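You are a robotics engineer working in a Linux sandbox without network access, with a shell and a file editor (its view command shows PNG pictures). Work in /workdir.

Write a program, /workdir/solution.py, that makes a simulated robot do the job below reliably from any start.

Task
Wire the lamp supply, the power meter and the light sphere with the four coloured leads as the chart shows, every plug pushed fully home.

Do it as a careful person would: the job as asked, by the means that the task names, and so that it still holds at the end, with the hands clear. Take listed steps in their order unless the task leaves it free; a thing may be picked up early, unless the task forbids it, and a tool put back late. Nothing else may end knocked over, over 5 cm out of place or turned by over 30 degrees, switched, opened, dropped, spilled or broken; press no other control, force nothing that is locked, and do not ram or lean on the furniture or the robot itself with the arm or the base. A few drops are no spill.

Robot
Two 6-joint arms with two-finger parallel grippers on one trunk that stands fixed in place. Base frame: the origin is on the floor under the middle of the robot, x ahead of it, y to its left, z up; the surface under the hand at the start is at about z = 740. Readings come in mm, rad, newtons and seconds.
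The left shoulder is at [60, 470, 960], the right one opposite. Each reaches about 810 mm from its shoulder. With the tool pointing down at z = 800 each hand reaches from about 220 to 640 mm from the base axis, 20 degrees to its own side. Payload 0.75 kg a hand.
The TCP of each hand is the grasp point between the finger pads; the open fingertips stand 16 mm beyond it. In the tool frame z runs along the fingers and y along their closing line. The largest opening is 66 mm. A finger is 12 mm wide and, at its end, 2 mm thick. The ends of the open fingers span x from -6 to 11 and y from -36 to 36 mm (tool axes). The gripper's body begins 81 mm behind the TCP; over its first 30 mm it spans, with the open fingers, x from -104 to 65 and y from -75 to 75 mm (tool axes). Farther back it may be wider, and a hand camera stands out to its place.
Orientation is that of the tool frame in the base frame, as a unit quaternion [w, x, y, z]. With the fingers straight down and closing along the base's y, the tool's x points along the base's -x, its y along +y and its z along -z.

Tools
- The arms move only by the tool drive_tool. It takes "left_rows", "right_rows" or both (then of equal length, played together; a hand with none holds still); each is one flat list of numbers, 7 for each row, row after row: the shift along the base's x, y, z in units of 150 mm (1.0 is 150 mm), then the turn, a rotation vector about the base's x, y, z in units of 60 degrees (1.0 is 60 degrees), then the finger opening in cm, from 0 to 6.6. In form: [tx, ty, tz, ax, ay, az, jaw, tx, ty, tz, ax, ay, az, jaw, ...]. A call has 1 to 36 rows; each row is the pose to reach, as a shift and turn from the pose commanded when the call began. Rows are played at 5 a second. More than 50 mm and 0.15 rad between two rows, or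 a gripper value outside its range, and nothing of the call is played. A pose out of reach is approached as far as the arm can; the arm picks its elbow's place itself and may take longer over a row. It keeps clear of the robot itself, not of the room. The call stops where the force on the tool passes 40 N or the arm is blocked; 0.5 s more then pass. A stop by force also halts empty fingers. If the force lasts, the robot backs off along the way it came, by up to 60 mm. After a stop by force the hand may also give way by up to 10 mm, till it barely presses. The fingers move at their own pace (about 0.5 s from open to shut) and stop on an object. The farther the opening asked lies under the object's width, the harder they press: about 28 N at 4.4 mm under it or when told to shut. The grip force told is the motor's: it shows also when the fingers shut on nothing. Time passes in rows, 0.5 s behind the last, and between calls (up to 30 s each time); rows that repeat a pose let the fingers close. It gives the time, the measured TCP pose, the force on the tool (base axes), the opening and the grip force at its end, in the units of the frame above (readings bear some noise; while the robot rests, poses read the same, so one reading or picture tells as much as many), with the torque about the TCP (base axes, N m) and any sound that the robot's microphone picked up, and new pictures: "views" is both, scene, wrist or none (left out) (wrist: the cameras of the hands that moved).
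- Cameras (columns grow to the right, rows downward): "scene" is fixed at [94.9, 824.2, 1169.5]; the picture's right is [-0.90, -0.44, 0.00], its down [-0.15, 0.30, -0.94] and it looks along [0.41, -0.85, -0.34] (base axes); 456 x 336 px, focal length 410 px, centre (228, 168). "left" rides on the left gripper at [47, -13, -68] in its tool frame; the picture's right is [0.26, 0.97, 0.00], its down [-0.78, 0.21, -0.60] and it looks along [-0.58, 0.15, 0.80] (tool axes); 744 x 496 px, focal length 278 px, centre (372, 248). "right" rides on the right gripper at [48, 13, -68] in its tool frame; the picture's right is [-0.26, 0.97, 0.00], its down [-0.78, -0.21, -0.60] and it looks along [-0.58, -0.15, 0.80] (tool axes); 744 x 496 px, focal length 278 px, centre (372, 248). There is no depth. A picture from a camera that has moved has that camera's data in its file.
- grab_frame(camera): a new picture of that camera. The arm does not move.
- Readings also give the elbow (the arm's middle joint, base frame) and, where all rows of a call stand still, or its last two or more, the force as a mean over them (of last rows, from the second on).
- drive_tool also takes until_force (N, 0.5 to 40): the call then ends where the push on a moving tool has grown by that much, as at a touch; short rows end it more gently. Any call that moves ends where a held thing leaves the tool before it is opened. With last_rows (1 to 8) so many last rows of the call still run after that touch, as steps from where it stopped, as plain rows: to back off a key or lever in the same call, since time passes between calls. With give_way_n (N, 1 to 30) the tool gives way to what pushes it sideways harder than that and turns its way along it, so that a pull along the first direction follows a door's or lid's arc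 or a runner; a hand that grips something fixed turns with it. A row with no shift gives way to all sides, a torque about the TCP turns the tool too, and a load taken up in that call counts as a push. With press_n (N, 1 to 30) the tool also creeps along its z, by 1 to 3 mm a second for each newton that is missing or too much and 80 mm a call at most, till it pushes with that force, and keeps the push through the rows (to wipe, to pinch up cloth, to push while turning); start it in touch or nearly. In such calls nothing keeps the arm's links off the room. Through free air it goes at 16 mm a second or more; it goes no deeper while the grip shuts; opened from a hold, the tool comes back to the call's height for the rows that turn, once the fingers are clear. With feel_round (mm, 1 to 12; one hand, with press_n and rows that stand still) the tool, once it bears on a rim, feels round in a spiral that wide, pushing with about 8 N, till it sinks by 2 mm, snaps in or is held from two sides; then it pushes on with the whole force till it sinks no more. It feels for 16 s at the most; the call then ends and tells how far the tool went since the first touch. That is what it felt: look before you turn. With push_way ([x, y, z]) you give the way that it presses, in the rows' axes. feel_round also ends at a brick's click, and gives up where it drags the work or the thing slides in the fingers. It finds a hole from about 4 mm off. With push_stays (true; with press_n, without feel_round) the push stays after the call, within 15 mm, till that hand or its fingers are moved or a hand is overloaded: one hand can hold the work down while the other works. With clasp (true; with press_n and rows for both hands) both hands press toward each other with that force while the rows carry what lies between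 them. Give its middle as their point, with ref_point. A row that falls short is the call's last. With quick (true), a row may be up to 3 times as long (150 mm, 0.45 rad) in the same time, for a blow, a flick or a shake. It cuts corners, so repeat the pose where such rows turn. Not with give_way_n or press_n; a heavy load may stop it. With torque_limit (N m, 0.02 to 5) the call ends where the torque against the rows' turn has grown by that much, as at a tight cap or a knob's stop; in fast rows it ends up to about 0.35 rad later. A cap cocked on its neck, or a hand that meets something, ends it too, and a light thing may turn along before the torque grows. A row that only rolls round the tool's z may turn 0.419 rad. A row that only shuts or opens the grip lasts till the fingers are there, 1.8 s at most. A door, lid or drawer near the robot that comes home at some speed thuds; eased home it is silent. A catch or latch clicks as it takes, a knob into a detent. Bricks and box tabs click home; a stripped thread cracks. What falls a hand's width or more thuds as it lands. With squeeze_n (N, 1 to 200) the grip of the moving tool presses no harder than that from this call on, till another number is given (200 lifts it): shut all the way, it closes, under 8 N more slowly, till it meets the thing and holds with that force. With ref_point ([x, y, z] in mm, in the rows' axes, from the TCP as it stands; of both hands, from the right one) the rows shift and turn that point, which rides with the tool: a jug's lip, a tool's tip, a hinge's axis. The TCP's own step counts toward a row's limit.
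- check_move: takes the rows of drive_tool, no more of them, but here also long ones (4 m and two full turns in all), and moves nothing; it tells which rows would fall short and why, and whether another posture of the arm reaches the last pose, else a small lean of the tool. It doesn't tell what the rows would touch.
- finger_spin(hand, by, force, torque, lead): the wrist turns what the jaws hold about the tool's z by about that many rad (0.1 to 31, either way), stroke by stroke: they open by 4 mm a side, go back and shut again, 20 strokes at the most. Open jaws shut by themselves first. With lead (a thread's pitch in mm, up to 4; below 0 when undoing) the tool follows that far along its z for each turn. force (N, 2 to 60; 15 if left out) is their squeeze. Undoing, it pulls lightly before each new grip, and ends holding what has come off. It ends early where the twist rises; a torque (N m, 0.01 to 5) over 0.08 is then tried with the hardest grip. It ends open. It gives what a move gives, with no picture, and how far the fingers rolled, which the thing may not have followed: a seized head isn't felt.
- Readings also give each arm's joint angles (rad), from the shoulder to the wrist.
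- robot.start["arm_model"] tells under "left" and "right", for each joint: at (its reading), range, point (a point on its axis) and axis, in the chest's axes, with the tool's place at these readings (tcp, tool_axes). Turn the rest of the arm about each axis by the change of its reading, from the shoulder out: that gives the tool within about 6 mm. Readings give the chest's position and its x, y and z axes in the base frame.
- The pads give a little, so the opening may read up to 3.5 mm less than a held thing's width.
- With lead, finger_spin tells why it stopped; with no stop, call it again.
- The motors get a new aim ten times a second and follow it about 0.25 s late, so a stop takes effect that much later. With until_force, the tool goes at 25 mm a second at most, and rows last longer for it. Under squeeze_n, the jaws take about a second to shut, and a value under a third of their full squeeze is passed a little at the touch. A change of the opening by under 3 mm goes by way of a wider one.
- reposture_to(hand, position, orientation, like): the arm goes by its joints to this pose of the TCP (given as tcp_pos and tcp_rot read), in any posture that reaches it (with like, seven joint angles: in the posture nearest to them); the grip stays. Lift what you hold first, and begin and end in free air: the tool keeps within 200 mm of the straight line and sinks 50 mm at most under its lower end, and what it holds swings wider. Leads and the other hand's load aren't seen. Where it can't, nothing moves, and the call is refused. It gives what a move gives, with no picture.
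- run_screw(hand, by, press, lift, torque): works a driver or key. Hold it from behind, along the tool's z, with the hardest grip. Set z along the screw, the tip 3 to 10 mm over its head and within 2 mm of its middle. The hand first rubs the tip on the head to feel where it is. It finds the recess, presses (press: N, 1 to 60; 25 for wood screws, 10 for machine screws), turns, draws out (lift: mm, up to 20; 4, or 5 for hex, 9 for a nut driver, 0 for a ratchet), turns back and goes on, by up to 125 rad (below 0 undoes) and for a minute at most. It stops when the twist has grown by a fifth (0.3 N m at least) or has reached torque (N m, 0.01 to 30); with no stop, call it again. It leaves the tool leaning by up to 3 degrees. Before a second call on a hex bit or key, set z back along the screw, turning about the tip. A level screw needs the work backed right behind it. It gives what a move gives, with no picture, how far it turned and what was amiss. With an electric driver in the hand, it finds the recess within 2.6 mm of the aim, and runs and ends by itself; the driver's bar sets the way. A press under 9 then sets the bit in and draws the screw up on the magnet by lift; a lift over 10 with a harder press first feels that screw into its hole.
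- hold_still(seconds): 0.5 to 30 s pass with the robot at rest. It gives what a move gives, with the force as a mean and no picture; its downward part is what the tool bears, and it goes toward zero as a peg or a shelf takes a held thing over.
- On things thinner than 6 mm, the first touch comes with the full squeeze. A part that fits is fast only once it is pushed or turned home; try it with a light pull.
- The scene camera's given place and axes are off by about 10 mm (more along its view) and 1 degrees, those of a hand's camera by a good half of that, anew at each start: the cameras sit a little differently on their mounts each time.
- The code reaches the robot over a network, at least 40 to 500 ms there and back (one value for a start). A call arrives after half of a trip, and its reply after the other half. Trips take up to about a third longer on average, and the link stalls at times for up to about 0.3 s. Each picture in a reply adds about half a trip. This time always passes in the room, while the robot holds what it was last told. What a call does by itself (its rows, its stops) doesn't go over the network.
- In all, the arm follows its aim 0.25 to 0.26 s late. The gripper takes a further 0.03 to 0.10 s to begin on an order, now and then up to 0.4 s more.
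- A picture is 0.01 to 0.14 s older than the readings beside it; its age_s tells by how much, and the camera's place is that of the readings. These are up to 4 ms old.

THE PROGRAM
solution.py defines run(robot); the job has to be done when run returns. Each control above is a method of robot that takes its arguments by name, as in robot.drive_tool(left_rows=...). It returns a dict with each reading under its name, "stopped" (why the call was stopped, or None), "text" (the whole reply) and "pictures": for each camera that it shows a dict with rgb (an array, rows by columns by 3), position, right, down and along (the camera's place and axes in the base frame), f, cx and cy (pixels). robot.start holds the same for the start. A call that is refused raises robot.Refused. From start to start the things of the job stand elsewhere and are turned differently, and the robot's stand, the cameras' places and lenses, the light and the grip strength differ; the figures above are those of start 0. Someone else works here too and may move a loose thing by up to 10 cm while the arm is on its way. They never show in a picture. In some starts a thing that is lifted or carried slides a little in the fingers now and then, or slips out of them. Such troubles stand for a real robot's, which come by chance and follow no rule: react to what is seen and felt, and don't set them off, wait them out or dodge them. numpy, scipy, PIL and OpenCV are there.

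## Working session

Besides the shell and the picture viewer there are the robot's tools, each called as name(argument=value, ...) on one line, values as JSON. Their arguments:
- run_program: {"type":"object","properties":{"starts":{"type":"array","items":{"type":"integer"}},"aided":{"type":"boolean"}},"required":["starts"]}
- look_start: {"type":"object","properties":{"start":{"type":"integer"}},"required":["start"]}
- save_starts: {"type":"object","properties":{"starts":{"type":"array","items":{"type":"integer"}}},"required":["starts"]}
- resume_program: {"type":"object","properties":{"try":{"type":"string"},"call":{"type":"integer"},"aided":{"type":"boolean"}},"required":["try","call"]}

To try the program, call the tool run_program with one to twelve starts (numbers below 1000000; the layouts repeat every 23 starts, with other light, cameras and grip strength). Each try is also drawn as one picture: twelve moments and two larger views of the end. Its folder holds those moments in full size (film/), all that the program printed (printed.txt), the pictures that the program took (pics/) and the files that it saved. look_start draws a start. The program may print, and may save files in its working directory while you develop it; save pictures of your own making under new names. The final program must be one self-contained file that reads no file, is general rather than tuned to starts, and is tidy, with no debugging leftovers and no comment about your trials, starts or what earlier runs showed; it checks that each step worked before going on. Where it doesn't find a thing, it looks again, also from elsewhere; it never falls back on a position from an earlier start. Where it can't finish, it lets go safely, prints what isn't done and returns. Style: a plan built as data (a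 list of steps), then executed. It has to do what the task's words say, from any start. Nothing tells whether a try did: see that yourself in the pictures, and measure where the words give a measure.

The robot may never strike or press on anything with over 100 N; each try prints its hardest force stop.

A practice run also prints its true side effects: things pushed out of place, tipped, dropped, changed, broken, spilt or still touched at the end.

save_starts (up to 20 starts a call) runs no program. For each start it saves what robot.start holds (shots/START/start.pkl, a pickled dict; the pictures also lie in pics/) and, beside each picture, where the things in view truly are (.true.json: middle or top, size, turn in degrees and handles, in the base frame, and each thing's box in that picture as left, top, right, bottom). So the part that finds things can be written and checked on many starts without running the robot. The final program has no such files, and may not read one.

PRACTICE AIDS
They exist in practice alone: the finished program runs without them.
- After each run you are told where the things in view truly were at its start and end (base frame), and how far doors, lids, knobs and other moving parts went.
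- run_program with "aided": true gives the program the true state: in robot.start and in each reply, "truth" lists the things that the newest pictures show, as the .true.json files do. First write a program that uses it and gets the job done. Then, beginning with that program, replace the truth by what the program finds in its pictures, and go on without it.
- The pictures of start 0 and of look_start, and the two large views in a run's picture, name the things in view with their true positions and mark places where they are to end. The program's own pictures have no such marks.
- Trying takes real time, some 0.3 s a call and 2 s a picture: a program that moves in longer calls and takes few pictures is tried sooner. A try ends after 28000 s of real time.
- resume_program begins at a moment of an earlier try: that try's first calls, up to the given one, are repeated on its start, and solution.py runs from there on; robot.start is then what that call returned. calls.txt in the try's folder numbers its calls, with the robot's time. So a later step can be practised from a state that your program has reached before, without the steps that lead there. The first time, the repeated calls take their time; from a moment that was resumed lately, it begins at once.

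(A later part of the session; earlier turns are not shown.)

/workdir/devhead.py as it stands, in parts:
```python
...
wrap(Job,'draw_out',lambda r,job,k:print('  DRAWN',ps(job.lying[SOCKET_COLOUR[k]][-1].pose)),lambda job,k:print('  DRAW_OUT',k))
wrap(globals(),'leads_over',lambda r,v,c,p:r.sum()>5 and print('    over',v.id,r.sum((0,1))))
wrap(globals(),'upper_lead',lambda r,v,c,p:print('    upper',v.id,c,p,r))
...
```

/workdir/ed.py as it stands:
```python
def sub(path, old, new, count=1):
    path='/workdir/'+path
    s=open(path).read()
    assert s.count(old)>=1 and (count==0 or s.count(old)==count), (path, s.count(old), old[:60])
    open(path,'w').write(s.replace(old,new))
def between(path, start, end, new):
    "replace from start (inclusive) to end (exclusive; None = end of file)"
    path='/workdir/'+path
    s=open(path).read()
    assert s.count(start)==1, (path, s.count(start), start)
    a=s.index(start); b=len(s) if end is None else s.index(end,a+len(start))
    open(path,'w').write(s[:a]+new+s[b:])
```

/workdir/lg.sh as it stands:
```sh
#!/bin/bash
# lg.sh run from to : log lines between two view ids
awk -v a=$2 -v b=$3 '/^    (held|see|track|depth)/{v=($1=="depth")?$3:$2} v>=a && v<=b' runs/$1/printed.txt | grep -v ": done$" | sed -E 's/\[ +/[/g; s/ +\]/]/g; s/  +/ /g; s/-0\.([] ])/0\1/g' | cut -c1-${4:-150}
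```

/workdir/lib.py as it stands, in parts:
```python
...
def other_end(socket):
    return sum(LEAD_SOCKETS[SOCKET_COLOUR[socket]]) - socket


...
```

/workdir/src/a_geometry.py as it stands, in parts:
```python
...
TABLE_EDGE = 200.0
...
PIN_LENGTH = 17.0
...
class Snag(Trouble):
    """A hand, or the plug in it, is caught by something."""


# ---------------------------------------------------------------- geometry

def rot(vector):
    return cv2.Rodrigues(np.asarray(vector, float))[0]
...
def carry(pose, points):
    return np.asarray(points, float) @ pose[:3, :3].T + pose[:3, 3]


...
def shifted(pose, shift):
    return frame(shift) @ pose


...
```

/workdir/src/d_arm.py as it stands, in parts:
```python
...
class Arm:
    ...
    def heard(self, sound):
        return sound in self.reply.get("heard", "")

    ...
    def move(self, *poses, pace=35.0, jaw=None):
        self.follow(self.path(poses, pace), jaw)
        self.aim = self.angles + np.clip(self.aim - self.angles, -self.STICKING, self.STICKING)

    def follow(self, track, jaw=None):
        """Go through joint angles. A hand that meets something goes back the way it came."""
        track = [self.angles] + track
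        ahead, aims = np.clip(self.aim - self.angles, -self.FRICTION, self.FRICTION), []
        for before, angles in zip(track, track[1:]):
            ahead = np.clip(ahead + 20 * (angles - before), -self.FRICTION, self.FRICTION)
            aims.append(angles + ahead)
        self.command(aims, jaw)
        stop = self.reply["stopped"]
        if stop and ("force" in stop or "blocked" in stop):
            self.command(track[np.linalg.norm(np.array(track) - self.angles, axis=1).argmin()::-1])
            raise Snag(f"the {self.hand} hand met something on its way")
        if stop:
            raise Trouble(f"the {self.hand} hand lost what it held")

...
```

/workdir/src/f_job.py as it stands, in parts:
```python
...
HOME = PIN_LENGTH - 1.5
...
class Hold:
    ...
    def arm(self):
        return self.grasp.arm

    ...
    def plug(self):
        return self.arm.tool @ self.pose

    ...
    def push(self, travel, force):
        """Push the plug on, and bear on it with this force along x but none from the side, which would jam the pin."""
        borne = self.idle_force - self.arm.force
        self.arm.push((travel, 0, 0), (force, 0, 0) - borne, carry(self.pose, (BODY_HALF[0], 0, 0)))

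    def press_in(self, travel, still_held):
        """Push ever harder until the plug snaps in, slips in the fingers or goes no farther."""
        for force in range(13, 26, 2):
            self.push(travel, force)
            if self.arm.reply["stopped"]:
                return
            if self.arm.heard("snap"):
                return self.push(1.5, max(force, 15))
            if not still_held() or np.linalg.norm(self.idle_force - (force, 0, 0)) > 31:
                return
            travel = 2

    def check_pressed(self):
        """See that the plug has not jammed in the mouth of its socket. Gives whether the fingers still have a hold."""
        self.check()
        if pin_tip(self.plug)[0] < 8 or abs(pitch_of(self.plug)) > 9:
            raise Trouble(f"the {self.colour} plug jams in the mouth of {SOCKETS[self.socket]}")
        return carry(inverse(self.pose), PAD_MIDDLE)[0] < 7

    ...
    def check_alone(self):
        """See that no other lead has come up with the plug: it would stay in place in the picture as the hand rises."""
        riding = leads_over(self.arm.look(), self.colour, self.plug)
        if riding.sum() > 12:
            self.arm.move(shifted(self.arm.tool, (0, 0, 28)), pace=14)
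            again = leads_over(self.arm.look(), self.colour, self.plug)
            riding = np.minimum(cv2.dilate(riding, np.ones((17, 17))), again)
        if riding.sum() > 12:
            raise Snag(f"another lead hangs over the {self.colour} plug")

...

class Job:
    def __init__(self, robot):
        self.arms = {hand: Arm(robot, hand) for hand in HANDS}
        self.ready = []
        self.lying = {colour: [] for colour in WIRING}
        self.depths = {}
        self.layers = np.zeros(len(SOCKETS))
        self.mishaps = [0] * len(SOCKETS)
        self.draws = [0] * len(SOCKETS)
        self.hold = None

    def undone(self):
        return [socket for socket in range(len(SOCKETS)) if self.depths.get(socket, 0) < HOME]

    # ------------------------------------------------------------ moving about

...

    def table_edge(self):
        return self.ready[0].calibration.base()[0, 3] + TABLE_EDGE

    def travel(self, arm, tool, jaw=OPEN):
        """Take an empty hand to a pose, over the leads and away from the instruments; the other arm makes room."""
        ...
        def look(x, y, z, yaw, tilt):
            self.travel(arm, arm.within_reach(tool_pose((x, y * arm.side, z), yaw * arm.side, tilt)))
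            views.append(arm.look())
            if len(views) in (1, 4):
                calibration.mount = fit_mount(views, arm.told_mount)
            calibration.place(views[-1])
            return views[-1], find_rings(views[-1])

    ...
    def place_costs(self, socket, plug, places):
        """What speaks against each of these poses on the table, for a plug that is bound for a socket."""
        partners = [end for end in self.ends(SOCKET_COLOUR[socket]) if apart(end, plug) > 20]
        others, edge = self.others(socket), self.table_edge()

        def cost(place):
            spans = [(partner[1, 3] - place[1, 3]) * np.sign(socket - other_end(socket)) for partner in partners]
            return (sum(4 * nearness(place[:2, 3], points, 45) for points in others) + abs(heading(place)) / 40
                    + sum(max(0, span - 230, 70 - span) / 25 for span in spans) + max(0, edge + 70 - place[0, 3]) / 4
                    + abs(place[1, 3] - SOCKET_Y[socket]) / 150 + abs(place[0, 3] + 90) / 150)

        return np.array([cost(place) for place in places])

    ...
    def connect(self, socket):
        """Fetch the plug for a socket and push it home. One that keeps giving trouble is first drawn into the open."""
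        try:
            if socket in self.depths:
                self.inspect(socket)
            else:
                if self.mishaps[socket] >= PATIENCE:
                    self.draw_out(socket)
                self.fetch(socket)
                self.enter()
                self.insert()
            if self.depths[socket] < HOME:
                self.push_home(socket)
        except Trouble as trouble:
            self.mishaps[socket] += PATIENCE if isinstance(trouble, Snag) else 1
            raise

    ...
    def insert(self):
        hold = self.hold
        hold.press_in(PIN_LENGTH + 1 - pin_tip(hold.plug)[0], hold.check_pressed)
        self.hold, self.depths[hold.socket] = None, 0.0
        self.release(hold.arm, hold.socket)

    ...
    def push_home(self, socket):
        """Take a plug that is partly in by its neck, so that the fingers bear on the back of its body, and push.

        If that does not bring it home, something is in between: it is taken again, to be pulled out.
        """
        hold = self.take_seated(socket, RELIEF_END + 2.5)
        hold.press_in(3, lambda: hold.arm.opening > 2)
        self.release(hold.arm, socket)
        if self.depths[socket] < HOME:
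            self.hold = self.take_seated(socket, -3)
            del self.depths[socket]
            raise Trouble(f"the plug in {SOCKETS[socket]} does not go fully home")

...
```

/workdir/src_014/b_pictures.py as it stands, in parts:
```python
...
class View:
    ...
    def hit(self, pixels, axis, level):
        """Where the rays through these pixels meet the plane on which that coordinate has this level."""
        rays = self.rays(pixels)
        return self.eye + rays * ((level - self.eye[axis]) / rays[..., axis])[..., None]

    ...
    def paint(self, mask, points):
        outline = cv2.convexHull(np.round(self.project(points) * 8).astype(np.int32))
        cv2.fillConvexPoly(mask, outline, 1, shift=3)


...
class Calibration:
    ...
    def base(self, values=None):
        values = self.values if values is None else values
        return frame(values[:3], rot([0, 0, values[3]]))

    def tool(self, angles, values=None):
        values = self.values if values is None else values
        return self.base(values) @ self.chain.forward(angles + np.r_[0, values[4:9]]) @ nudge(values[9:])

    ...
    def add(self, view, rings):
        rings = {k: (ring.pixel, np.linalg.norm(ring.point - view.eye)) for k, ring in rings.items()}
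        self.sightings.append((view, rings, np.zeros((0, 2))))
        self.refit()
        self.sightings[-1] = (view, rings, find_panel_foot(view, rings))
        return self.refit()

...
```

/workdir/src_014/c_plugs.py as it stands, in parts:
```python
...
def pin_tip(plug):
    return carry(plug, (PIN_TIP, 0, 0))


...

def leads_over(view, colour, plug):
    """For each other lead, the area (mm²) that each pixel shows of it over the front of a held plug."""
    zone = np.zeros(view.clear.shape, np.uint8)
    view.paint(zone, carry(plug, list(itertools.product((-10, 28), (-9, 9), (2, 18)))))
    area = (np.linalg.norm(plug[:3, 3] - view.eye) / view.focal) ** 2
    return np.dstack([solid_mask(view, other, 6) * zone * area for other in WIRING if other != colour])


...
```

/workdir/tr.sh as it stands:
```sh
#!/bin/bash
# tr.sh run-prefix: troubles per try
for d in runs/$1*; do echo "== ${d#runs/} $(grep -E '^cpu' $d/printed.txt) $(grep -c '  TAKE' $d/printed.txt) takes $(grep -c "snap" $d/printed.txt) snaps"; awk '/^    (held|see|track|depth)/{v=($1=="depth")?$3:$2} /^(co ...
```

```bash
cd /workdir && python3 - <<'EOF'
from ed import *
sub('src/a_geometry.py','''    """A hand, or the plug in it, is caught by something."""
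''','''    """A hand, or the plug in it, is caught by something."""


class Bump(Snag):
    """A hand was stopped by force."""
''')
between('src/c_plugs.py','def leads_over(','    area = (np.linalg','''def leads_over(view, colour, plug, table_edge):
    """For each other lead, the area (mm²) that each pixel shows of it over the front of a held plug.

    What shows beyond the edge of the table is left out: the robot's own stand is as dark as the black lead.
    """
    zone = np.zeros(view.clear.shape, np.uint8)
    view.paint(zone, carry(plug, list(itertools.product((-10, 28), (-9, 9), (2, 18)))))
    zone[zone > 0] = view.hit(np.argwhere(zone)[:, ::-1], 2, 0)[:, 0] > table_edge + 10
    view.paint(zone, carry(plug, list(itertools.product((-10, 14), (-5, 5), (2, 6)))))
''')
sub('src/d_arm.py','raise Snag(f"the {self.hand} hand met','raise Bump(f"the {self.hand} hand met')
sub('src/b_pictures.py','''    def tool(self, angles, values=None):''','''    def table_edge(self):
        return self.values[0] + TABLE_EDGE

    def tool(self, angles, values=None):''')
F='src/f_job.py'
sub(F,'''    def table_edge(self):
        return self.ready[0].calibration.base()[0, 3] + TABLE_EDGE

''','')
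sub(F,'self.table_edge()','self.ready[0].calibration.table_edge()',2)
between(F,'        riding = leads_over(self.arm.look()','        if riding.sum() > 12:\n            raise','''        def leads_seen():
            return leads_over(self.arm.look(), self.colour, self.plug, self.arm.calibration.table_edge())

        riding = leads_seen()
        if riding.sum() > 12:
            self.arm.move(shifted(self.arm.tool, (0, 0, 28)), pace=14)
            riding = np.minimum(cv2.dilate(riding, np.ones((17, 17))), leads_seen())
''')
between(F,'    def press_in(','    def check_pressed','''    def press_in(self, travel, still_held):
        """Push ever harder until the plug snaps in, slips in the fingers or goes no farther. True if it snapped in."""
        for force in range(13, 26, 2):
            self.push(travel, force)
            if self.arm.reply["stopped"]:
                break
            if self.arm.heard("snap"):
                self.push(1.5, max(force, 15))
                return not self.arm.reply["stopped"]
            if not still_held() or np.linalg.norm(self.idle_force - (force, 0, 0)) > 31:
                break
            travel = 2
        return False

''')
sub(F,'''class Job:
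    def __init__(self, robot):''','''class Job:
    """What is known of the bench, and the actions that the plan names.

    depths tells how deep the plug in each socket was seen to sit. A plug that was not heard to snap in, or whose lead
    has been tugged at since, is unsure until it has been pressed again.
    """

    def __init__(self, robot):''')
sub(F,'''        self.depths = {}
''','''        self.depths = {}
        self.unsure = set()
''')
sub(F,'if self.depths.get(socket, 0) < HOME]','if self.depths.get(socket, 0) < HOME or socket in self.unsure]')
sub(F,'''            if self.depths[socket] < HOME:
                self.push_home(socket)
        except Trouble as trouble:
''','''            if socket in self.undone():
                self.push_home(socket)
        except Trouble as trouble:
            if isinstance(trouble, Bump) and other_end(socket) in self.depths:
                self.unsure.add(other_end(socket))
''')
sub(F,'''        hold.press_in(PIN_LENGTH + 1 - pin_tip(hold.plug)[0], hold.check_pressed)
''','''        if not hold.press_in(PIN_LENGTH + 1 - pin_tip(hold.plug)[0], hold.check_pressed):
            self.unsure.add(hold.socket)
''')
sub(F,'''        hold.press_in(3, lambda: hold.arm.opening > 2)
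''','''        hold.press_in(3, lambda: hold.arm.opening > 2)
        self.unsure.discard(socket)
''')
EOF
sed -i "s/wrap(globals(),'leads_over',lambda r,v,c,p:/wrap(globals(),'leads_over',lambda r,v,c,p,e:/" devhead.py
./build.sh devhead.py; python3 undefined.py; awk 'length>120{print FILENAME": "FNR}' src/*.py
```

```text
undefined set()
unused {'__str__'}
```

run_program(starts=[161,162,163,164,165,166,167,168,169,170,171,172])

```text
start 161: the program ran to its end; ended at 867 s after 447 calls; force stops 0; side effects: none; picture: runs/017_start161/film.png
truly, at the start (base frame, mm): red lead middle [308.0, 88.0, 743.0]; red plug middle [412.0, 149.0, 746.0], turned -92.0 degrees; red plug middle [406.0, 19.0, 746.0], turned -92.0 degrees; black lead middle [406.0, 343.0, 743.0]; black plug middle [524.0, 363.0, 746.0], turned -113.0 degrees; black plug middle [473.0, 244.0, 746.0], turned -113.0 degrees; yellow lead middle [264.0, -194.0, 743.0]; yellow plug middle [356.0, -115.0, 747.0], turned -81.0 degrees; yellow plug middle [371.0, -246.0, 746.0], turned -82.0 degrees; blue lead middle [342.0, -139.0, 743.0]; blue plug middle [427.0, -54.0, 746.0], turned -78.0 degrees; blue plug middle [454.0, -181.0, 746.0], turned -78.0 degrees
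truly, at the end (base frame, mm): red lead middle [406.0, 180.0, 768.0]; red plug middle [492.0, 265.0, 785.0], turned -90.0 degrees; red plug middle [492.0, 85.0, 785.0], turned -91.0 degrees; black lead middle [399.0, 124.0, 770.0]; black plug middle [492.0, 215.0, 785.0], turned -90.0 degrees; black plug middle [492.0, 35.0, 785.0], turned -90.0 degrees; yellow lead middle [401.0, -130.0, 770.0]; yellow plug middle [492.0, -35.0, 785.0], turned -90.0 degrees; yellow plug middle [492.0, -225.0, 785.0], turned -90.0 degrees; blue lead middle [406.0, -182.0, 777.0]; blue plug middle [492.0, -85.0, 785.0], turned -90.0 degrees; blue plug middle [492.0, -275.0, 785.0], turned -90.0 degrees

start 162: the program ran to its end; ended at 445 s after 327 calls; force stops 0; side effects: none; picture: runs/017_start162/film.png
truly, at the start (base frame, mm): red lead middle [402.0, 67.0, 744.0]; red plug middle [510.0, 121.0, 746.0], turned -96.0 degrees; red plug middle [495.0, -9.0, 746.0], turned -96.0 degrees; black lead middle [324.0, 349.0, 743.0]; black plug middle [444.0, 363.0, 746.0], turned -116.0 degrees; black plug middle [387.0, 247.0, 746.0], turned -116.0 degrees; yellow lead middle [353.0, -91.0, 744.0]; yellow plug middle [470.0, -66.0, 746.0], turned -110.0 degrees; yellow plug middle [424.0, -187.0, 746.0], turned -111.0 degrees; blue lead middle [402.0, -40.0, 743.0]; blue plug middle [504.0, 24.0, 746.0], turned -91.0 degrees; blue plug middle [502.0, -106.0, 746.0], turned -91.0 degrees
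truly, at the end (base frame, mm): red lead middle [450.0, 223.0, 765.0]; red plug middle [542.0, 315.0, 785.0], turned -90.0 degrees; red plug middle [542.0, 135.0, 785.0], turned -90.0 degrees; black lead middle [451.0, 175.0, 763.0]; black plug middle [542.0, 265.0, 785.0], turned -90.0 degrees; black plug middle [542.0, 85.0, 785.0], turned -90.0 degrees; yellow lead middle [461.0, -96.0, 759.0]; yellow plug middle [542.0, 15.0, 785.0], turned -89.0 degrees; yellow plug middle [542.0, -175.0, 785.0], turned -90.0 degrees; blue lead middle [454.0, -121.0, 764.0]; blue plug middle [542.0, -35.0, 785.0], turned -90.0 degrees; blue plug middle [542.0, -225.0, 785.0], turned -90.0 degrees

start 163: the program ran to its end; ended at 495 s after 333 calls; force stops 0; side effects: none; picture: runs/017_start163/film.png
truly, at the start (base frame, mm): red lead middle [275.0, 66.0, 744.0]; red plug middle [394.0, 74.0, 746.0], turned -119.0 degrees; red plug middle [332.0, -40.0, 746.0], turned -119.0 degrees; black lead middle [322.0, 220.0, 743.0]; black plug middle [403.0, 308.0, 746.0], turned -75.0 degrees; black plug middle [436.0, 182.0, 746.0], turned -75.0 degrees; yellow lead middle [293.0, -286.0, 743.0]; yellow plug middle [359.0, -186.0, 746.0], turned -66.0 degrees; yellow plug middle [411.0, -306.0, 746.0], turned -66.0 degrees; blue lead middle [252.0, -30.0, 743.0]; blue plug middle [356.0, 29.0, 746.0], turned -93.0 degrees; blue plug middle [348.0, -101.0, 746.0], turned -93.0 degrees
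truly, at the end (base frame, mm): red lead middle [350.0, 224.0, 766.0]; red plug middle [443.0, 315.0, 785.0], turned -90.0 degrees; red plug middle [443.0, 135.0, 785.0], turned -90.0 degrees; black lead middle [350.0, 179.0, 767.0]; black plug middle [443.0, 265.0, 785.0], turned -90.0 degrees; black plug middle [442.0, 85.0, 785.0], turned -90.0 degrees; yellow lead middle [351.0, -80.0, 770.0]; yellow plug middle [442.0, 15.0, 785.0], turned -90.0 degrees; yellow plug middle [442.0, -175.0, 785.0], turned -90.0 degrees; blue lead middle [376.0, -140.0, 763.0]; blue plug middle [442.0, -35.0, 785.0], turned -90.0 degrees; blue plug middle [442.0, -225.0, 785.0], turned -34.0 degrees

start 164: the program ran to its end; ended at 468 s after 319 calls; force stops 0; side effects: none; picture: runs/017_start164/film.png
truly, at the start (base frame, mm): red lead middle [309.0, 56.0, 744.0]; red plug middle [413.0, 117.0, 746.0], turned -93.0 degrees; red plug middle [407.0, -13.0, 747.0], turned -92.0 degrees; black lead middle [342.0, 267.0, 743.0]; black plug middle [408.0, 368.0, 746.0], turned -66.0 degrees; black plug middle [461.0, 249.0, 746.0], turned -66.0 degrees; yellow lead middle [351.0, -269.0, 743.0]; yellow plug middle [458.0, -215.0, 746.0], turned -96.0 degrees; yellow plug middle [445.0, -345.0, 746.0], turned -96.0 degrees; blue lead middle [373.0, -37.0, 743.0]; blue plug middle [459.0, 45.0, 746.0], turned -79.0 degrees; blue plug middle [484.0, -82.0, 746.0], turned -79.0 degrees
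truly, at the end (base frame, mm): red lead middle [401.0, 219.0, 767.0]; red plug middle [493.0, 315.0, 785.0], turned -90.0 degrees; red plug middle [493.0, 135.0, 785.0], turned -90.0 degrees; black lead middle [401.0, 185.0, 769.0]; black plug middle [492.0, 265.0, 785.0], turned -90.0 degrees; black plug middle [492.0, 85.0, 785.0], turned -90.0 degrees; yellow lead middle [402.0, -88.0, 769.0]; yellow plug middle [492.0, 15.0, 785.0], turned -90.0 degrees; yellow plug middle [492.0, -175.0, 785.0], turned -90.0 degrees; blue lead middle [403.0, -118.0, 768.0]; blue plug middle [492.0, -35.0, 785.0], turned -90.0 degrees; blue plug middle [492.0, -225.0, 785.0], turned -91.0 degrees

start 165: the program ran to its end; ended at 552 s after 342 calls; force stops 0; side effects: none; picture: runs/017_start165/film.png
truly, at the start (base frame, mm): red lead middle [329.0, 63.0, 744.0]; red plug middle [433.0, 123.0, 746.0], turned -93.0 degrees; red plug middle [427.0, -7.0, 746.0], turned -92.0 degrees; black lead middle [345.0, 138.0, 743.0]; black plug middle [459.0, 176.0, 746.0], turned -105.0 degrees; black plug middle [426.0, 50.0, 746.0], turned -104.0 degrees; yellow lead middle [317.0, -338.0, 743.0]; yellow plug middle [401.0, -253.0, 746.0], turned -77.0 degrees; yellow plug middle [430.0, -379.0, 746.0], turned -77.0 degrees; blue lead middle [354.0, -125.0, 743.0]; blue plug middle [461.0, -72.0, 746.0], turned -96.0 degrees; blue plug middle [447.0, -201.0, 746.0], turned -96.0 degrees
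truly, at the end (base frame, mm): red lead middle [399.0, 125.0, 769.0]; red plug middle [493.0, 215.0, 785.0], turned -90.0 degrees; red plug middle [492.0, 35.0, 785.0], turned -90.0 degrees; black lead middle [403.0, 71.0, 770.0]; black plug middle [492.0, 165.0, 785.0], turned -90.0 degrees; black plug middle [492.0, -15.0, 785.0], turned -90.0 degrees; yellow lead middle [402.0, -190.0, 771.0]; yellow plug middle [492.0, -85.0, 785.0], turned -90.0 degrees; yellow plug middle [492.0, -275.0, 785.0], turned -90.0 degrees; blue lead middle [403.0, -219.0, 768.0]; blue plug middle [492.0, -135.0, 785.0], turned -90.0 degrees; blue plug middle [492.0, -325.0, 785.0], turned -90.0 degrees

start 166: the program ran to its end; ended at 690 s after 354 calls; force stops 0; side effects: none; picture: runs/017_start166/film.png
truly, at the start (base frame, mm): red lead middle [306.0, 118.0, 743.0]; red plug middle [418.0, 161.0, 746.0], turned -102.0 degrees; red plug middle [391.0, 34.0, 746.0], turned -102.0 degrees; black lead middle [305.0, 316.0, 743.0]; black plug middle [423.0, 338.0, 746.0], turned -112.0 degrees; black plug middle [374.0, 218.0, 746.0], turned -112.0 degrees; yellow lead middle [290.0, -231.0, 744.0]; yellow plug middle [409.0, -230.0, 746.0], turned -123.0 degrees; yellow plug middle [339.0, -340.0, 746.0], turned -123.0 degrees; blue lead middle [282.0, -149.0, 744.0]; blue plug middle [342.0, -45.0, 746.0], turned -62.0 degrees; blue plug middle [403.0, -159.0, 747.0], turned -65.0 degrees
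truly, at the end (base frame, mm): red lead middle [349.0, 175.0, 769.0]; red plug middle [443.0, 265.0, 785.0], turned -90.0 degrees; red plug middle [442.0, 85.0, 785.0], turned -90.0 degrees; black lead middle [350.0, 119.0, 767.0]; black plug middle [442.0, 215.0, 785.0], turned -90.0 degrees; black plug middle [442.0, 35.0, 785.0], turned -90.0 degrees; yellow lead middle [350.0, -130.0, 771.0]; yellow plug middle [442.0, -35.0, 785.0], turned -90.0 degrees; yellow plug middle [442.0, -225.0, 785.0], turned -90.0 degrees; blue lead middle [351.0, -180.0, 769.0]; blue plug middle [442.0, -85.0, 785.0], turned -90.0 degrees; blue plug middle [442.0, -275.0, 785.0], turned -90.0 degrees

start 167: the program ran to its end; ended at 766 s after 416 calls; force stops 0; side effects: none; picture: runs/017_start167/film.png
truly, at the start (base frame, mm): red lead middle [281.0, -146.0, 744.0]; red plug middle [375.0, -72.0, 746.0], turned -84.0 degrees; red plug middle [389.0, -201.0, 746.0], turned -85.0 degrees; black lead middle [277.0, 89.0, 743.0]; black plug middle [387.0, 137.0, 746.0], turned -99.0 degrees; black plug middle [366.0, 9.0, 746.0], turned -99.0 degrees; yellow lead middle [296.0, -389.0, 743.0]; yellow plug middle [404.0, -337.0, 746.0], turned -97.0 degrees; yellow plug middle [388.0, -466.0, 746.0], turned -97.0 degrees; blue lead middle [310.0, -219.0, 743.0]; blue plug middle [388.0, -129.0, 746.0], turned -74.0 degrees; blue plug middle [425.0, -254.0, 746.0], turned -74.0 degrees
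truly, at the end (base frame, mm): red lead middle [399.0, 74.0, 768.0]; red plug middle [492.0, 165.0, 785.0], turned -90.0 degrees; red plug middle [492.0, -15.0, 785.0], turned -90.0 degrees; black lead middle [402.0, 30.0, 768.0]; black plug middle [492.0, 115.0, 785.0], turned -90.0 degrees; black plug middle [492.0, -65.0, 785.0], turned -90.0 degrees; yellow lead middle [401.0, -229.0, 770.0]; yellow plug middle [492.0, -135.0, 785.0], turned -90.0 degrees; yellow plug middle [492.0, -325.0, 785.0], turned -90.0 degrees; blue lead middle [406.0, -284.0, 767.0]; blue plug middle [492.0, -185.0, 785.0], turned -90.0 degrees; blue plug middle [492.0, -375.0, 785.0], turned -90.0 degrees

start 168: the program ran to its end; ended at 569 s after 338 calls; force stops 0; side effects: none; picture: runs/017_start168/film.png
truly, at the start (base frame, mm): red lead middle [383.0, 135.0, 745.0]; red plug middle [479.0, 194.0, 746.0], turned -92.0 degrees; red plug middle [475.0, 64.0, 746.0], turned -92.0 degrees; black lead middle [240.0, 221.0, 741.0]; black plug middle [342.0, 284.0, 746.0], turned -91.0 degrees; black plug middle [339.0, 154.0, 746.0], turned -91.0 degrees; yellow lead middle [345.0, -284.0, 743.0]; yellow plug middle [431.0, -200.0, 746.0], turned -78.0 degrees; yellow plug middle [457.0, -328.0, 746.0], turned -78.0 degrees; blue lead middle [325.0, 48.0, 743.0]; blue plug middle [425.0, 114.0, 746.0], turned -89.0 degrees; blue plug middle [427.0, -16.0, 746.0], turned -89.0 degrees
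truly, at the end (base frame, mm): red lead middle [404.0, 226.0, 773.0]; red plug middle [492.0, 315.0, 785.0], turned -90.0 degrees; red plug middle [492.0, 135.0, 785.0], turned -90.0 degrees; black lead middle [398.0, 176.0, 773.0]; black plug middle [492.0, 265.0, 785.0], turned -90.0 degrees; black plug middle [492.0, 85.0, 785.0], turned -90.0 degrees; yellow lead middle [401.0, -80.0, 769.0]; yellow plug middle [492.0, 15.0, 785.0], turned -90.0 degrees; yellow plug middle [492.0, -175.0, 785.0], turned -90.0 degrees; blue lead middle [400.0, -129.0, 770.0]; blue plug middle [492.0, -35.0, 785.0], turned -91.0 degrees; blue plug middle [492.0, -225.0, 785.0], turned -90.0 degrees

start 169: the program ran to its end; ended at 1077 s after 643 calls; force stops 0; side effects: none; picture: runs/017_start169/film.png
truly, at the start (base frame, mm): red lead middle [385.0, -8.0, 743.0]; red plug middle [477.0, 68.0, 746.0], turned -83.0 degrees; red plug middle [493.0, -61.0, 746.0], turned -83.0 degrees; black lead middle [419.0, 366.0, 743.0]; black plug middle [517.0, 436.0, 746.0], turned -87.0 degrees; black plug middle [523.0, 306.0, 746.0], turned -87.0 degrees; yellow lead middle [408.0, -218.0, 743.0]; yellow plug middle [525.0, -193.0, 746.0], turned -111.0 degrees; yellow plug middle [479.0, -314.0, 746.0], turned -111.0 degrees; blue lead middle [319.0, 51.0, 744.0]; blue plug middle [411.0, 127.0, 746.0], turned -83.0 degrees; blue plug middle [427.0, -2.0, 747.0], turned -83.0 degrees
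truly, at the end (base frame, mm): red lead middle [449.0, 225.0, 770.0]; red plug middle [543.0, 315.0, 785.0], turned -90.0 degrees; red plug middle [542.0, 135.0, 785.0], turned -90.0 degrees; black lead middle [449.0, 175.0, 768.0]; black plug middle [542.0, 265.0, 785.0], turned -90.0 degrees; black plug middle [542.0, 85.0, 785.0], turned -90.0 degrees; yellow lead middle [453.0, -70.0, 767.0]; yellow plug middle [542.0, 15.0, 785.0], turned -90.0 degrees; yellow plug middle [542.0, -175.0, 785.0], turned -91.0 degrees; blue lead middle [486.0, -129.0, 775.0]; blue plug middle [542.0, -35.0, 785.0], turned -90.0 degrees; blue plug middle [542.0, -225.0, 785.0], turned -90.0 degrees

start 170: the program ran to its end; ended at 650 s after 342 calls; force stops 0; side effects: none; picture: runs/017_start170/film.png
truly, at the start (base frame, mm): red lead middle [343.0, 184.0, 743.0]; red plug middle [463.0, 194.0, 746.0], turned -118.0 degrees; red plug middle [401.0, 79.0, 746.0], turned -119.0 degrees; black lead middle [341.0, 408.0, 743.0]; black plug middle [460.0, 419.0, 746.0], turned -118.0 degrees; black plug middle [400.0, 304.0, 746.0], turned -118.0 degrees; yellow lead middle [334.0, -277.0, 743.0]; yellow plug middle [372.0, -163.0, 746.0], turned -51.0 degrees; yellow plug middle [453.0, -264.0, 746.0], turned -51.0 degrees; blue lead middle [301.0, 55.0, 744.0]; blue plug middle [398.0, 129.0, 747.0], turned -84.0 degrees; blue plug middle [404.0, -3.0, 746.0], turned -86.0 degrees
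truly, at the end (base frame, mm): red lead middle [400.0, 222.0, 766.0]; red plug middle [492.0, 135.0, 785.0], turned -90.0 degrees; black lead middle [400.0, 176.0, 767.0]; black plug middle [492.0, 265.0, 785.0], turned -90.0 degrees; black plug middle [492.0, 85.0, 785.0], turned -90.0 degrees; yellow lead middle [406.0, -74.0, 764.0]; yellow plug middle [492.0, 15.0, 785.0], turned -90.0 degrees; yellow plug middle [492.0, -175.0, 785.0], turned -39.0 degrees; blue lead middle [406.0, -114.0, 765.0]; blue plug middle [492.0, -35.0, 785.0], turned -90.0 degrees; blue plug middle [492.0, -225.0, 785.0], turned -90.0 degrees

start 171: the program ran to its end; ended at 442 s after 303 calls; force stops 0; side effects: none; picture: runs/017_start171/film.png
truly, at the start (base frame, mm): red lead middle [293.0, 100.0, 743.0]; red plug middle [400.0, 154.0, 746.0], turned -96.0 degrees; red plug middle [387.0, 25.0, 746.0], turned -96.0 degrees; black lead middle [293.0, 250.0, 743.0]; black plug middle [367.0, 344.0, 746.0], turned -71.0 degrees; black plug middle [409.0, 221.0, 746.0], turned -71.0 degrees; yellow lead middle [357.0, -205.0, 743.0]; yellow plug middle [439.0, -116.0, 746.0], turned -76.0 degrees; yellow plug middle [471.0, -243.0, 746.0], turned -76.0 degrees; blue lead middle [325.0, -71.0, 744.0]; blue plug middle [440.0, -35.0, 746.0], turned -106.0 degrees; blue plug middle [401.0, -170.0, 747.0], turned -112.0 degrees
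truly, at the end (base frame, mm): red lead middle [404.0, 174.0, 767.0]; red plug middle [492.0, 265.0, 785.0], turned -90.0 degrees; red plug middle [492.0, 85.0, 785.0], turned -90.0 degrees; black lead middle [399.0, 125.0, 770.0]; black plug middle [492.0, 215.0, 785.0], turned -90.0 degrees; black plug middle [492.0, 35.0, 785.0], turned -90.0 degrees; yellow lead middle [403.0, -142.0, 768.0]; yellow plug middle [492.0, -35.0, 785.0], turned -91.0 degrees; yellow plug middle [492.0, -225.0, 785.0], turned -90.0 degrees; blue lead middle [404.0, -164.0, 772.0]; blue plug middle [492.0, -85.0, 785.0], turned -90.0 degrees; blue plug middle [492.0, -275.0, 785.0], turned -91.0 degrees

start 172: the program ran to its end; ended at 557 s after 323 calls; force stops 0; side effects: none; picture: runs/017_start172/film.png
truly, at the start (base frame, mm): red lead middle [329.0, -64.0, 744.0]; red plug middle [448.0, -56.0, 746.0], turned -119.0 degrees; red plug middle [384.0, -172.0, 747.0], turned -121.0 degrees; black lead middle [292.0, 118.0, 743.0]; black plug middle [375.0, 205.0, 746.0], turned -76.0 degrees; black plug middle [406.0, 78.0, 746.0], turned -76.0 degrees; yellow lead middle [330.0, -416.0, 743.0]; yellow plug middle [424.0, -342.0, 746.0], turned -85.0 degrees; yellow plug middle [436.0, -471.0, 746.0], turned -85.0 degrees; blue lead middle [351.0, -177.0, 743.0]; blue plug middle [454.0, -114.0, 746.0], turned -91.0 degrees; blue plug middle [451.0, -244.0, 746.0], turned -91.0 degrees
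truly, at the end (base frame, mm): red lead middle [400.0, 65.0, 770.0]; red plug middle [492.0, 165.0, 785.0], turned -90.0 degrees; red plug middle [492.0, -15.0, 785.0], turned -90.0 degrees; black lead middle [398.0, 25.0, 773.0]; black plug middle [492.0, 115.0, 785.0], turned -90.0 degrees; black plug middle [492.0, -65.0, 785.0], turned -90.0 degrees; yellow lead middle [402.0, -240.0, 770.0]; yellow plug middle [492.0, -135.0, 785.0], turned -89.0 degrees; yellow plug middle [492.0, -325.0, 785.0], turned -90.0 degrees; blue lead middle [403.0, -269.0, 768.0]; blue plug middle [492.0, -185.0, 785.0], turned -90.0 degrees; blue plug middle [492.0, -375.0, 785.0], turned -91.0 degrees
```

```bash
cd /workdir; cp -r src src_017; ./tr.sh 017; grep -h "All eight\|Not done" runs/017*/printed.txt | sort | uniq -c; grep "depth 0 " runs/017_start170/printed.txt
```

```text
== 017_start161 cpu 52 calls 447 views 171 13 takes 7 snaps
  v39 connect meter OUT N: another lead lies over the blue plug
  v39   DRAW_OUT 5
  v42   DRAWN (-161,-37,6.5 y-23 u-0 r0)
  v53 connect meter OUT N: the blue plug sits badly in the fingers
  v68 connect sphere N: another lead lies over the blue plug
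  v68   DRAW_OUT 7
  v69   DRAWN (-179,-180,6.5 y16 u-0 r0)
  v89   PUSH_HOME 7
  v114 connect meter IN N: the black plug is not properly in the fingers
  v145 connect supply L: another lead lies over the red plug
  v145   DRAW_OUT 0
  v146   DRAWN (-156,225,6.5 y-65 u-0 r0)
== 017_start162 cpu 31 calls 327 views 138 9 takes 8 snaps
  v45 connect meter IN L: the red plug is not properly in the fingers
== 017_start163 cpu 32 calls 333 views 133 10 takes 8 snaps
  v59 connect meter IN N: the black plug jams in the mouth of meter IN N
  v111 connect sphere N: another lead lies over the blue plug
  v111   DRAW_OUT 7
  v112   DRAWN (-172,-224,6.5 y63 u-0 r0)
== 017_start164 cpu 27 calls 319 views 136 8 takes 8 snaps
== 017_start165 cpu 40 calls 342 views 133 10 takes 8 snaps
  v52 connect meter IN N: another lead lies over the black plug
  v52   DRAW_OUT 3
  v56   DRAWN (-169,81,6.5 y23 u-0 r0)
  v98 connect sphere L: another lead hangs over the yellow plug
  v98   DRAW_OUT 6
  v101   DRAWN (-149,-229,6.5 y-36 u-0 r0)
== 017_start166 cpu 38 calls 354 views 137 9 takes 7 snaps
  v41 connect meter IN N: another lead lies over the black plug
  v41   DRAW_OUT 3
  v43   DRAWN (-131,284,6.5 y-69 u-0 r0)
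  v60       !call 147 stopped in row 4 (left hand): the arm was blocked; the commanded pose is now the 
  v61   PUSH_HOME 3
  v61       !call 162 stopped in row 5 (left hand): the arm was blocked; the commanded pose is now the 
  v63 connect supply N: the black plug lies where no hand can take it
  v63   DRAW_OUT 1
  v63   DRAWN (-73,221,6.5 y83 u-0 r0)
== 017_start167 cpu 48 calls 416 views 149 12 takes 7 snaps
  v53 connect meter IN N: another lead lies over the black plug
  v53   DRAW_OUT 3
  v54   DRAWN (-198,77,6.5 y37 u-0 r0)
  v86   PUSH_HOME 5
  v102 connect sphere L: another lead hangs over the yellow plug
  v102   DRAW_OUT 6
  v105   DRAWN (-190,-243,6.5 y-36 u-0 r0)
  v119 connect sphere N: another lead lies over the blue plug
  v119   DRAW_OUT 7
  v120   DRAWN (-167,-197,6.5 y30 u-0 r0)
  v125 connect sphere N: another lead hangs over the blue plug
  v125   DRAW_OUT 7
  v128   DRAWN (-212,-164,6.5 y-46 u-0 r0)
== 017_start168 cpu 38 calls 338 views 135 10 takes 8 snaps
  v19 connect supply L: the red plug sits badly in the fingers
  v82 connect sphere N: another lead lies over the blue plug
  v82   DRAW_OUT 7
  v83   DRAWN (-156,-34,6.5 y-35 u-0 r0)
== 017_start169 cpu 55 calls 643 views 238 14 takes 9 snaps
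  v109 connect sphere L: another lead lies over the yellow plug
  v109   DRAW_OUT 6
  v110       !call 277  {'right hand out of reach, approached as f': "row 1 (row 1: the arm can't take that pose from
  v110   DRAWN (-105,-220,6.5 y-77 u-0 r0)
  v140   PUSH_HOME 6
  v144 connect sphere L: the plug in sphere L does not go fully home
  v147 connect sphere L: the yellow plug needs another grasp
  v148 connect sphere L: the yellow plug needs another grasp
  v148   DRAW_OUT 6
  v148   DRAWN (-93,-175,6.5 y-45 u-0 r0)
  v175   PUSH_HOME 6
  v179 connect sphere L: the plug in sphere L does not go fully home
  v186 inspect sphere L: there is no yellow plug in sphere L
  v211   PUSH_HOME 6
  v215 connect sphere L: the plug in sphere L does not go fully home
  v215       !call 586  {'heard': 'pop'}
== 017_start170 cpu 38 calls 342 views 134 10 takes 8 snaps
  v40 connect meter OUT L: another lead lies over the yellow plug
  v40   DRAW_OUT 4
  v42   DRAWN (-209,-198,6.5 y-28 u-0 r0)
  v63 connect sphere L: another lead lies over the yellow plug
  v63   DRAW_OUT 6
  v64   DRAWN (-80,-228,6.5 y-85 u-0 r0)
== 017_start171 cpu 33 calls 303 views 122 9 takes 8 snaps
  v100 connect supply L: another lead lies over the red plug
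  v100   DRAW_OUT 0
  v101   DRAWN (-160,236,6.5 y-71 u-0 r0)
== 017_start172 cpu 29 calls 323 views 135 9 takes 8 snaps
  v60 connect meter IN N: the black plug sits badly in the fingers
     12 All eight plugs are home.
    depth 0 125 17.3
    depth 0 126 17.1
```

```bash
cd /workdir && ./lg.sh 017_start169 130 146 150; echo ...; ./lg.sh 017_start169 168 187 150; echo ...; ./lg.sh 017_start169 203 232 150; python3 vv.py 017_start169 3 0.6 136 137 138 141 142 172 208 212 214
```

```text
 held 130 m0.79 slip [-0.2 -0.1 0. 0.2 -0.5] pads [-3.5 0. 0.3] up 0.4 tip [14.9 -224.4 44.8]
 push [2 0 0] [-6.2 -4.7 5.7] went [-0.3 0.1 -0.7] F [-27.9 -9.5 6.]
 held 131 m0.93 slip [-0.2 0 0.1 0.2 -0.5] pads [-3.3 0. 0.3] up 0.5 tip [14.6 -224.3 44.8]
 push [2 0 0] [-5.4 -5.1 3.2] went [-0.1 -0.1 -0.4] F [-27.6 -6.6 4.5]
 held 132 m0.80 slip [-0.1 0 0. -0.2 0] pads [-3.3 0.1 0.3] up 0.0 tip [14.7 -224.3 44.7]
 push [2 0 0] [-3.1 -2.2 1.7] went [-0.1 0 -0.8] F [-24.7 -3. 5.1]
 held 133 m0.79 slip [0. 0 0 0 0.] pads [-3.4 0.1 0.3] up -0.0 tip [14.9 -224.4 44.5]
 push [2 0 0] [1.8 1.4 2.3] went [-0.1 0.1 -0.6] F [-31.7 -9.2 2.7]
 held 134 m0.93 slip [-0.1 0. 0.1 -0.1 -0.3] pads [-3.3 0. 0.2] up -0.2 tip [14.8 -224.4 44.7]
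 push [2 0 0] [-3.2 -4.8 -0.1] went [0 0.2 -0.9] F [-30.9 -4.3 6.]
 held 135 m0.93 slip [-0.2 0. 0. 0 -0.2] pads [-3.2 0. 0.2] up -0.1 tip [14.8 -224.5 44.6]
 push [2 0 0] [-0.4 0.1 3.2] went [0.1 0.2 -0.9] F [-36.9 -7.8 5.8]
 held 136 m0.93 slip [-0.4 0.1 0.2 0.1 -0.3] pads [-2.8 -0.1 0.] up -0.0 tip [14.6 -224.4 44.6]
 depth 6 140 14.3
 PUSH_HOME 6
 down err [0.7 -0.1 -0.6] tips 35.4 F [-6. -4.6 2.5]
 down err [0.9 2. 0.3] tips 36.8 F [-6.7 -4.5 1.8]
 down err [1. 1.9 0.5] tips 36.2 F [-6.7 -5.1 1.6]
 grip 11.8 tips [-45. -224.9 36.1] [-7.2 -5.5 2.5]
 push [3 0 0] [12.5 -0.4 0.9] went [0.9 0.9 -1.2] F [-21.6 -6.7 2.8]
 push [2 0 0] [0.1 -1.6 1.2] went [0.5 0.5 0] F [-26.2 -7.6 2.4]
 push [2 0 0] [-2.5 -2.5 0.8] went [0.5 -0.2 -0.6] F [-25.4 -5.8 3.4]
 push [2 0 0] [0.3 -0.7 1.8] went [0.3 0.3 0.1] F [-24.4 -4. 2.8]
 push [2 0 0] [3.3 1.1 1.2] went [3.7 0.5 2.4] F [-30.8 -8.4 1.2]
 push [2 0 0] [-1.1 -3.3 -0.4] went [1.3 -0.8 -0.3] F [-30.9 -5.4 2.9]
 push [2 0 0] [0.8 -0.3 1.2] went [0.8 -0.1 -0.3] F [-34.8 -6.8 2.2]
 depth 6 144 14.6
 down err [2.8 0.1 1.7] tips 37.7 F [-5.5 -5.1 2.4]
 down err [3. 0.6 1.4] tips 35.7 F [-5.7 -5.1 2.8]
 grip 11.8 tips [-22.5 -224.4 35.6] [-6.9 -5.3 3.1]
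connect sphere L: the plug in sphere L does not go fully home
 LAY (-70,-225,6.5 y0 u-0 r0) call 368
 see 145 look_ yellow(-42,-225,6.9 y-20 u1 r-12)
 TAKE 6 yellow (-42,-225,6.9 y-20 u1 r-12) right tilt 35 roll 0 yaw 0.0 cost 1.2 call 375
 see 146 hover yellow(-30,-240,6.2 y-28 u1 r-22)
...
 held 168 m0.94 slip [-0.3 0.1 0.2 0 0.2] pads [-3.6 -0.1 -1.2] up -0.5 tip [14.2 -224.7 44.5]
 push [2 0 0] [0.6 -0.4 3.2] went [-0.3 0.2 -0.5] F [-29.3 -7.5 1.2]
 held 169 m0.94 slip [0. 0 -0.1 -0.2 0] pads [-3.7 0 -1.1] up -0.6 tip [14.5 -224.5 44.3]
 push [2 0 0] [-0.6 -1.2 -0.4] went [-0.4 0.2 -0.7] F [-32.7 -8.6 3.2]
 held 170 m0.94 slip [-0.1 0 0 0. 0] pads [-3.7 0 -1.1] up -0.6 tip [14.6 -224.5 44.3]
 push [2 0 0] [-2. -2.3 1.6] went [-0.2 0.4 -0.5] F [-37.3 -10.2 5.8]
 held 171 m0.88 slip [-0.3 0.1 0.3 0 0.5] pads [-3.4 -0.1 -1.4] up -1.5 tip [14.8 -224.5 44.1]
 depth 6 175 13.9
 PUSH_HOME 6
 down err [2.5 -1.9 0.9] tips 36.9 F [-6.6 -5.8 1.9]
 down err [1.4 -1.1 1.] tips 36.1 F [-6.7 -4.5 1.9]
 grip 6.7 tips [-46.4 -224.3 36.3] [-7. -5.1 1.9]
 push [3 0 0] [12.7 -0.6 0.] went [0.4 0.4 0.] F [-19.8 -5.2 2.5]
 push [2 0 0] [1.9 -0.8 0.6] went [0.6 0.6 -1.] F [-26.4 -6.9 4.2]
 push [2 0 0] [-2.7 -2.4 2.3] went [0. 0.2 -0.1] F [-28.7 -7.6 3.3]
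 push [2 0 0] [-3. -3.1 1.4] went [0.2 -0.3 0.1] F [-28.9 -6.5 3.6]
 push [2 0 0] [-1.2 -2. 1.7] went [0.3 -0.1 -1.1] F [-32.8 -6.7 5.8]
 push [2 0 0] [-3.1 -2.2 3.9] went [0.1 0.2 0.6] F [-33.1 -7.3 1.9]
 push [2 0 0] [-1.4 -2.8 0.] went [0.2 -0.1 0] F [-33.5 -4.9 3.7]
 depth 6 179 13.8
 down err [2.6 -0.6 -0.9] tips 35.0 F [-6.4 -4.4 2.5]
 down err [2.4 2.6 -0.2] tips 36.7 F [-6.8 -4.9 2.6]
 down err [3. -1. 0.1] tips 36.3 F [-5.9 -4.6 2.6]
 down err [2.5 1.2 1.7] tips 37.6 F [-6.1 -4.3 2.8]
 grip 11.8 tips [-23.6 -224.1 37.1] [-7.4 -5.3 3.]
connect sphere L: the plug in sphere L does not go fully home
 LAY (-70,-225,6.5 y0 u-0 r0) call 482
 depth 0 180 18.0
 depth 1 181 17.2
 depth 2 182 17.5
 depth 3 183 16.9
 depth 4 184 17.3
 depth 5 186 17.5
inspect sphere L: there is no yellow plug in sphere L
...
 held 203 m0.94 slip [0. -0.1 0 0.4 -0.5] pads [-5. 0 -0.3] up 0.5 tip [6. -224.8 45.3]
 push [12. 0. 0.] [8.8 -1.5 2.3] went [8.3 0.4 -0.7] F [-20.8 -5.1 1.7]
 held 204 m0.94 slip [-0.2 0. 0.1 0.3 0.2] pads [-4.9 -0.1 -0.4] up -0.2 tip [14.4 -224.7 44.9]
 push [2 0 0] [0. -1.1 0.2] went [0.6 1. -0.9] F [-28.3 -8.7 6.2]
 held 205 m0.89 slip [0 -0.1 0. 0.2 0] pads [-4.9 0 -0.4] up -0.3 tip [15.4 -224.5 44.3]
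 push [2 0 0] [-5.5 -4.7 4.7] went [-0.3 0.2 -0.2] F [-27. -6.9 2.4]
 held 206 m0.88 slip [0. -0.1 -0.1 0.1 -0.5] pads [-4.9 0. -0.3] up -0.2 tip [15.8 -224.6 44.4]
 push [2 0 0] [-2.2 -2.9 0.9] went [-0.6 0.4 -0.6] F [-29.2 -4.5 5.]
 held 207 m0.88 slip [-0.1 -0.1 0 -0.1 -0.2] pads [-4.9 0. -0.3] up -0.2 tip [15.9 -224.8 44.2]
 !call 547 {'heard': 'snap'}
 push [2 0 0] [-2.4 -0.5 3.5] went [-0.7 0.3 -0.3] F [-31.4 -7.6 1.4]
 push [1.5 0. 0.] [-4.6 -3.6 -0.1] went [0.1 0.1 -0.2] F [-27.2 -1.7 4.4]
 depth 6 211 14.5
 PUSH_HOME 6
 down err [0.7 -2.3 -0.3] tips 35.6 F [-6.6 -4.9 1.5]
 down err [0.4 -1.5 -0.4] tips 35.8 F [-7.3 -4.6 1.9]
 grip 6.7 tips [-45.4 -224.5 36.] [-7. -5.2 1.7]
 push [3 0 0] [13.3 -0.6 -0.2] went [0.3 0.9 -1.] F [-23.4 -7.1 4.6]
 push [2 0 0] [-1.1 -2.5 2.7] went [0.2 0.2 -0.2] F [-24.9 -6.5 2.5]
 push [2 0 0] [-0.6 -1.9 0.6] went [0.1 0 0.3] F [-26.9 -6.4 2.3]
 push [2 0 0] [-0.6 -1.8 0.4] went [0.3 -0.4 -1.3] F [-28.6 -4.2 5.5]
 push [2 0 0] [-0.3 0.4 3.6] went [0.1 0.2 0] F [-32.6 -7. 1.3]
 push [2 0 0] [-2.3 -2.4 -0.6] went [0.1 0.2 0.] F [-32.8 -6.5 3.1]
 push [2 0 0] [-0.5 -1.9 1.2] went [0.3 0.3 0.3] F [-35.6 -6.9 3.1]
 depth 6 215 14.8
 down err [2.8 -0.5 2.3] tips 38.3 F [-5.1 -4.9 3.6]
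 down err [2.1 -0.5 3.3] tips 36.9 F [-6.1 -4.1 2.3]
 grip 11.8 tips [-23.6 -224.3 36.5] [-7.1 -4.8 3.6]
connect sphere L: the plug in sphere L does not go fully home
 !call 586 {'heard': 'pop'}
 LAY (-70,-225,6.5 y0 u-0 r0) call 586
 see 216 look_ yellow(-64,-222,6.9 y1 u1 r1)
 TAKE 6 yellow (-64,-222,6.9 y1 u1 r1) right tilt 35 roll 0 yaw 0.0 cost 1.2 call 593
 see 217 hover yellow(-65,-222,7.2 y1 u-0 r1)
 down err [2.8 -0.5 4.3] tips 18.0 F [-5. -3.2 4.8]
 track 218 (-65,-222,7.2 y1 u-1 r-0)
 down err [2.1 1.4 6.4] tips 3.1 F [-5.5 -5. 6.6]
 track 219 (-65,-222,6.9 y1 u-0 r1)
 down err [3.4 0.5 7.4] tips 2.0 F [-8.4 -5. 9.9]
 track 220 (-64,-222,6.4 y1 u0 r2)
 over 221 [23.7 0. 31.7]
 over 222 [0. 83.1 0.]
 GRIP 11.8 33.3
 ENTER 6 right [0.3 0.] call 606
 held 223 m0.90 slip [0.5 0 -0.4 0 0.1] pads [-2.3 0. 1.7] up 0.1 tip [-43.1 -223.8 79.3]
 held 224 m1.00 slip [0.7 -0.1 -0.4 0 -0.2] pads [-2.7 0.2 1.9] up 0.6 tip [-11.8 -218.8 40.7]
 hole [-224.9 44.9] TIP [-12.2 6.2 -4.]
 held 225 m0.95 slip [0.2 0 -0.1 -0.1 0.] pads [-2.6 0.1 1.8] up 0.2 tip [-4. -226.1 44.6]
 hole None TIP [-4.1 -1.2 -0.3]
 held 226 m0.95 slip [0.1 0 -0.1 -0.1 -0.1] pads [-2.6 0.1 1.9] up 0.4 tip [-4.3 -224.8 44.3]
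 hole [-225.2 45.1] TIP [-4.3 0.4 -0.8]
 held 227 m0.90 slip [0 0. -0.1 0. 0] pads [-2.5 0.1 1.9] up 0.2 tip [2.7 -224.8 45.]
 hole None TIP [2.7 0.3 -0.1]
 push [4.8 0. 0.] (2, 0, 0) went [4.5 0.3 -0.6] F [-9.4 -6.2 2.]
 held 228 m1.00 slip [0. 0. 0. 0.1 -0.1] pads [-2.6 0.1 1.8] up 0.0 tip [8. -224.8 45.3]
 !call 619 {'heard': 'snap'}
 push [10. 0. 0.] [9.2 -1.4 -1.1] went [9. 0.5 -1.1] F [-21.8 -7.1 5.2]
 push [1.5 0. 0.] [-1.1 -2.3 2.1] went [0.1 0.1 0.] F [-23.4 -6.9 4.9]
 depth 6 229 17.3
 depth 0 230 17.7
 depth 1 231 17.3
 depth 2 232 17.5
```

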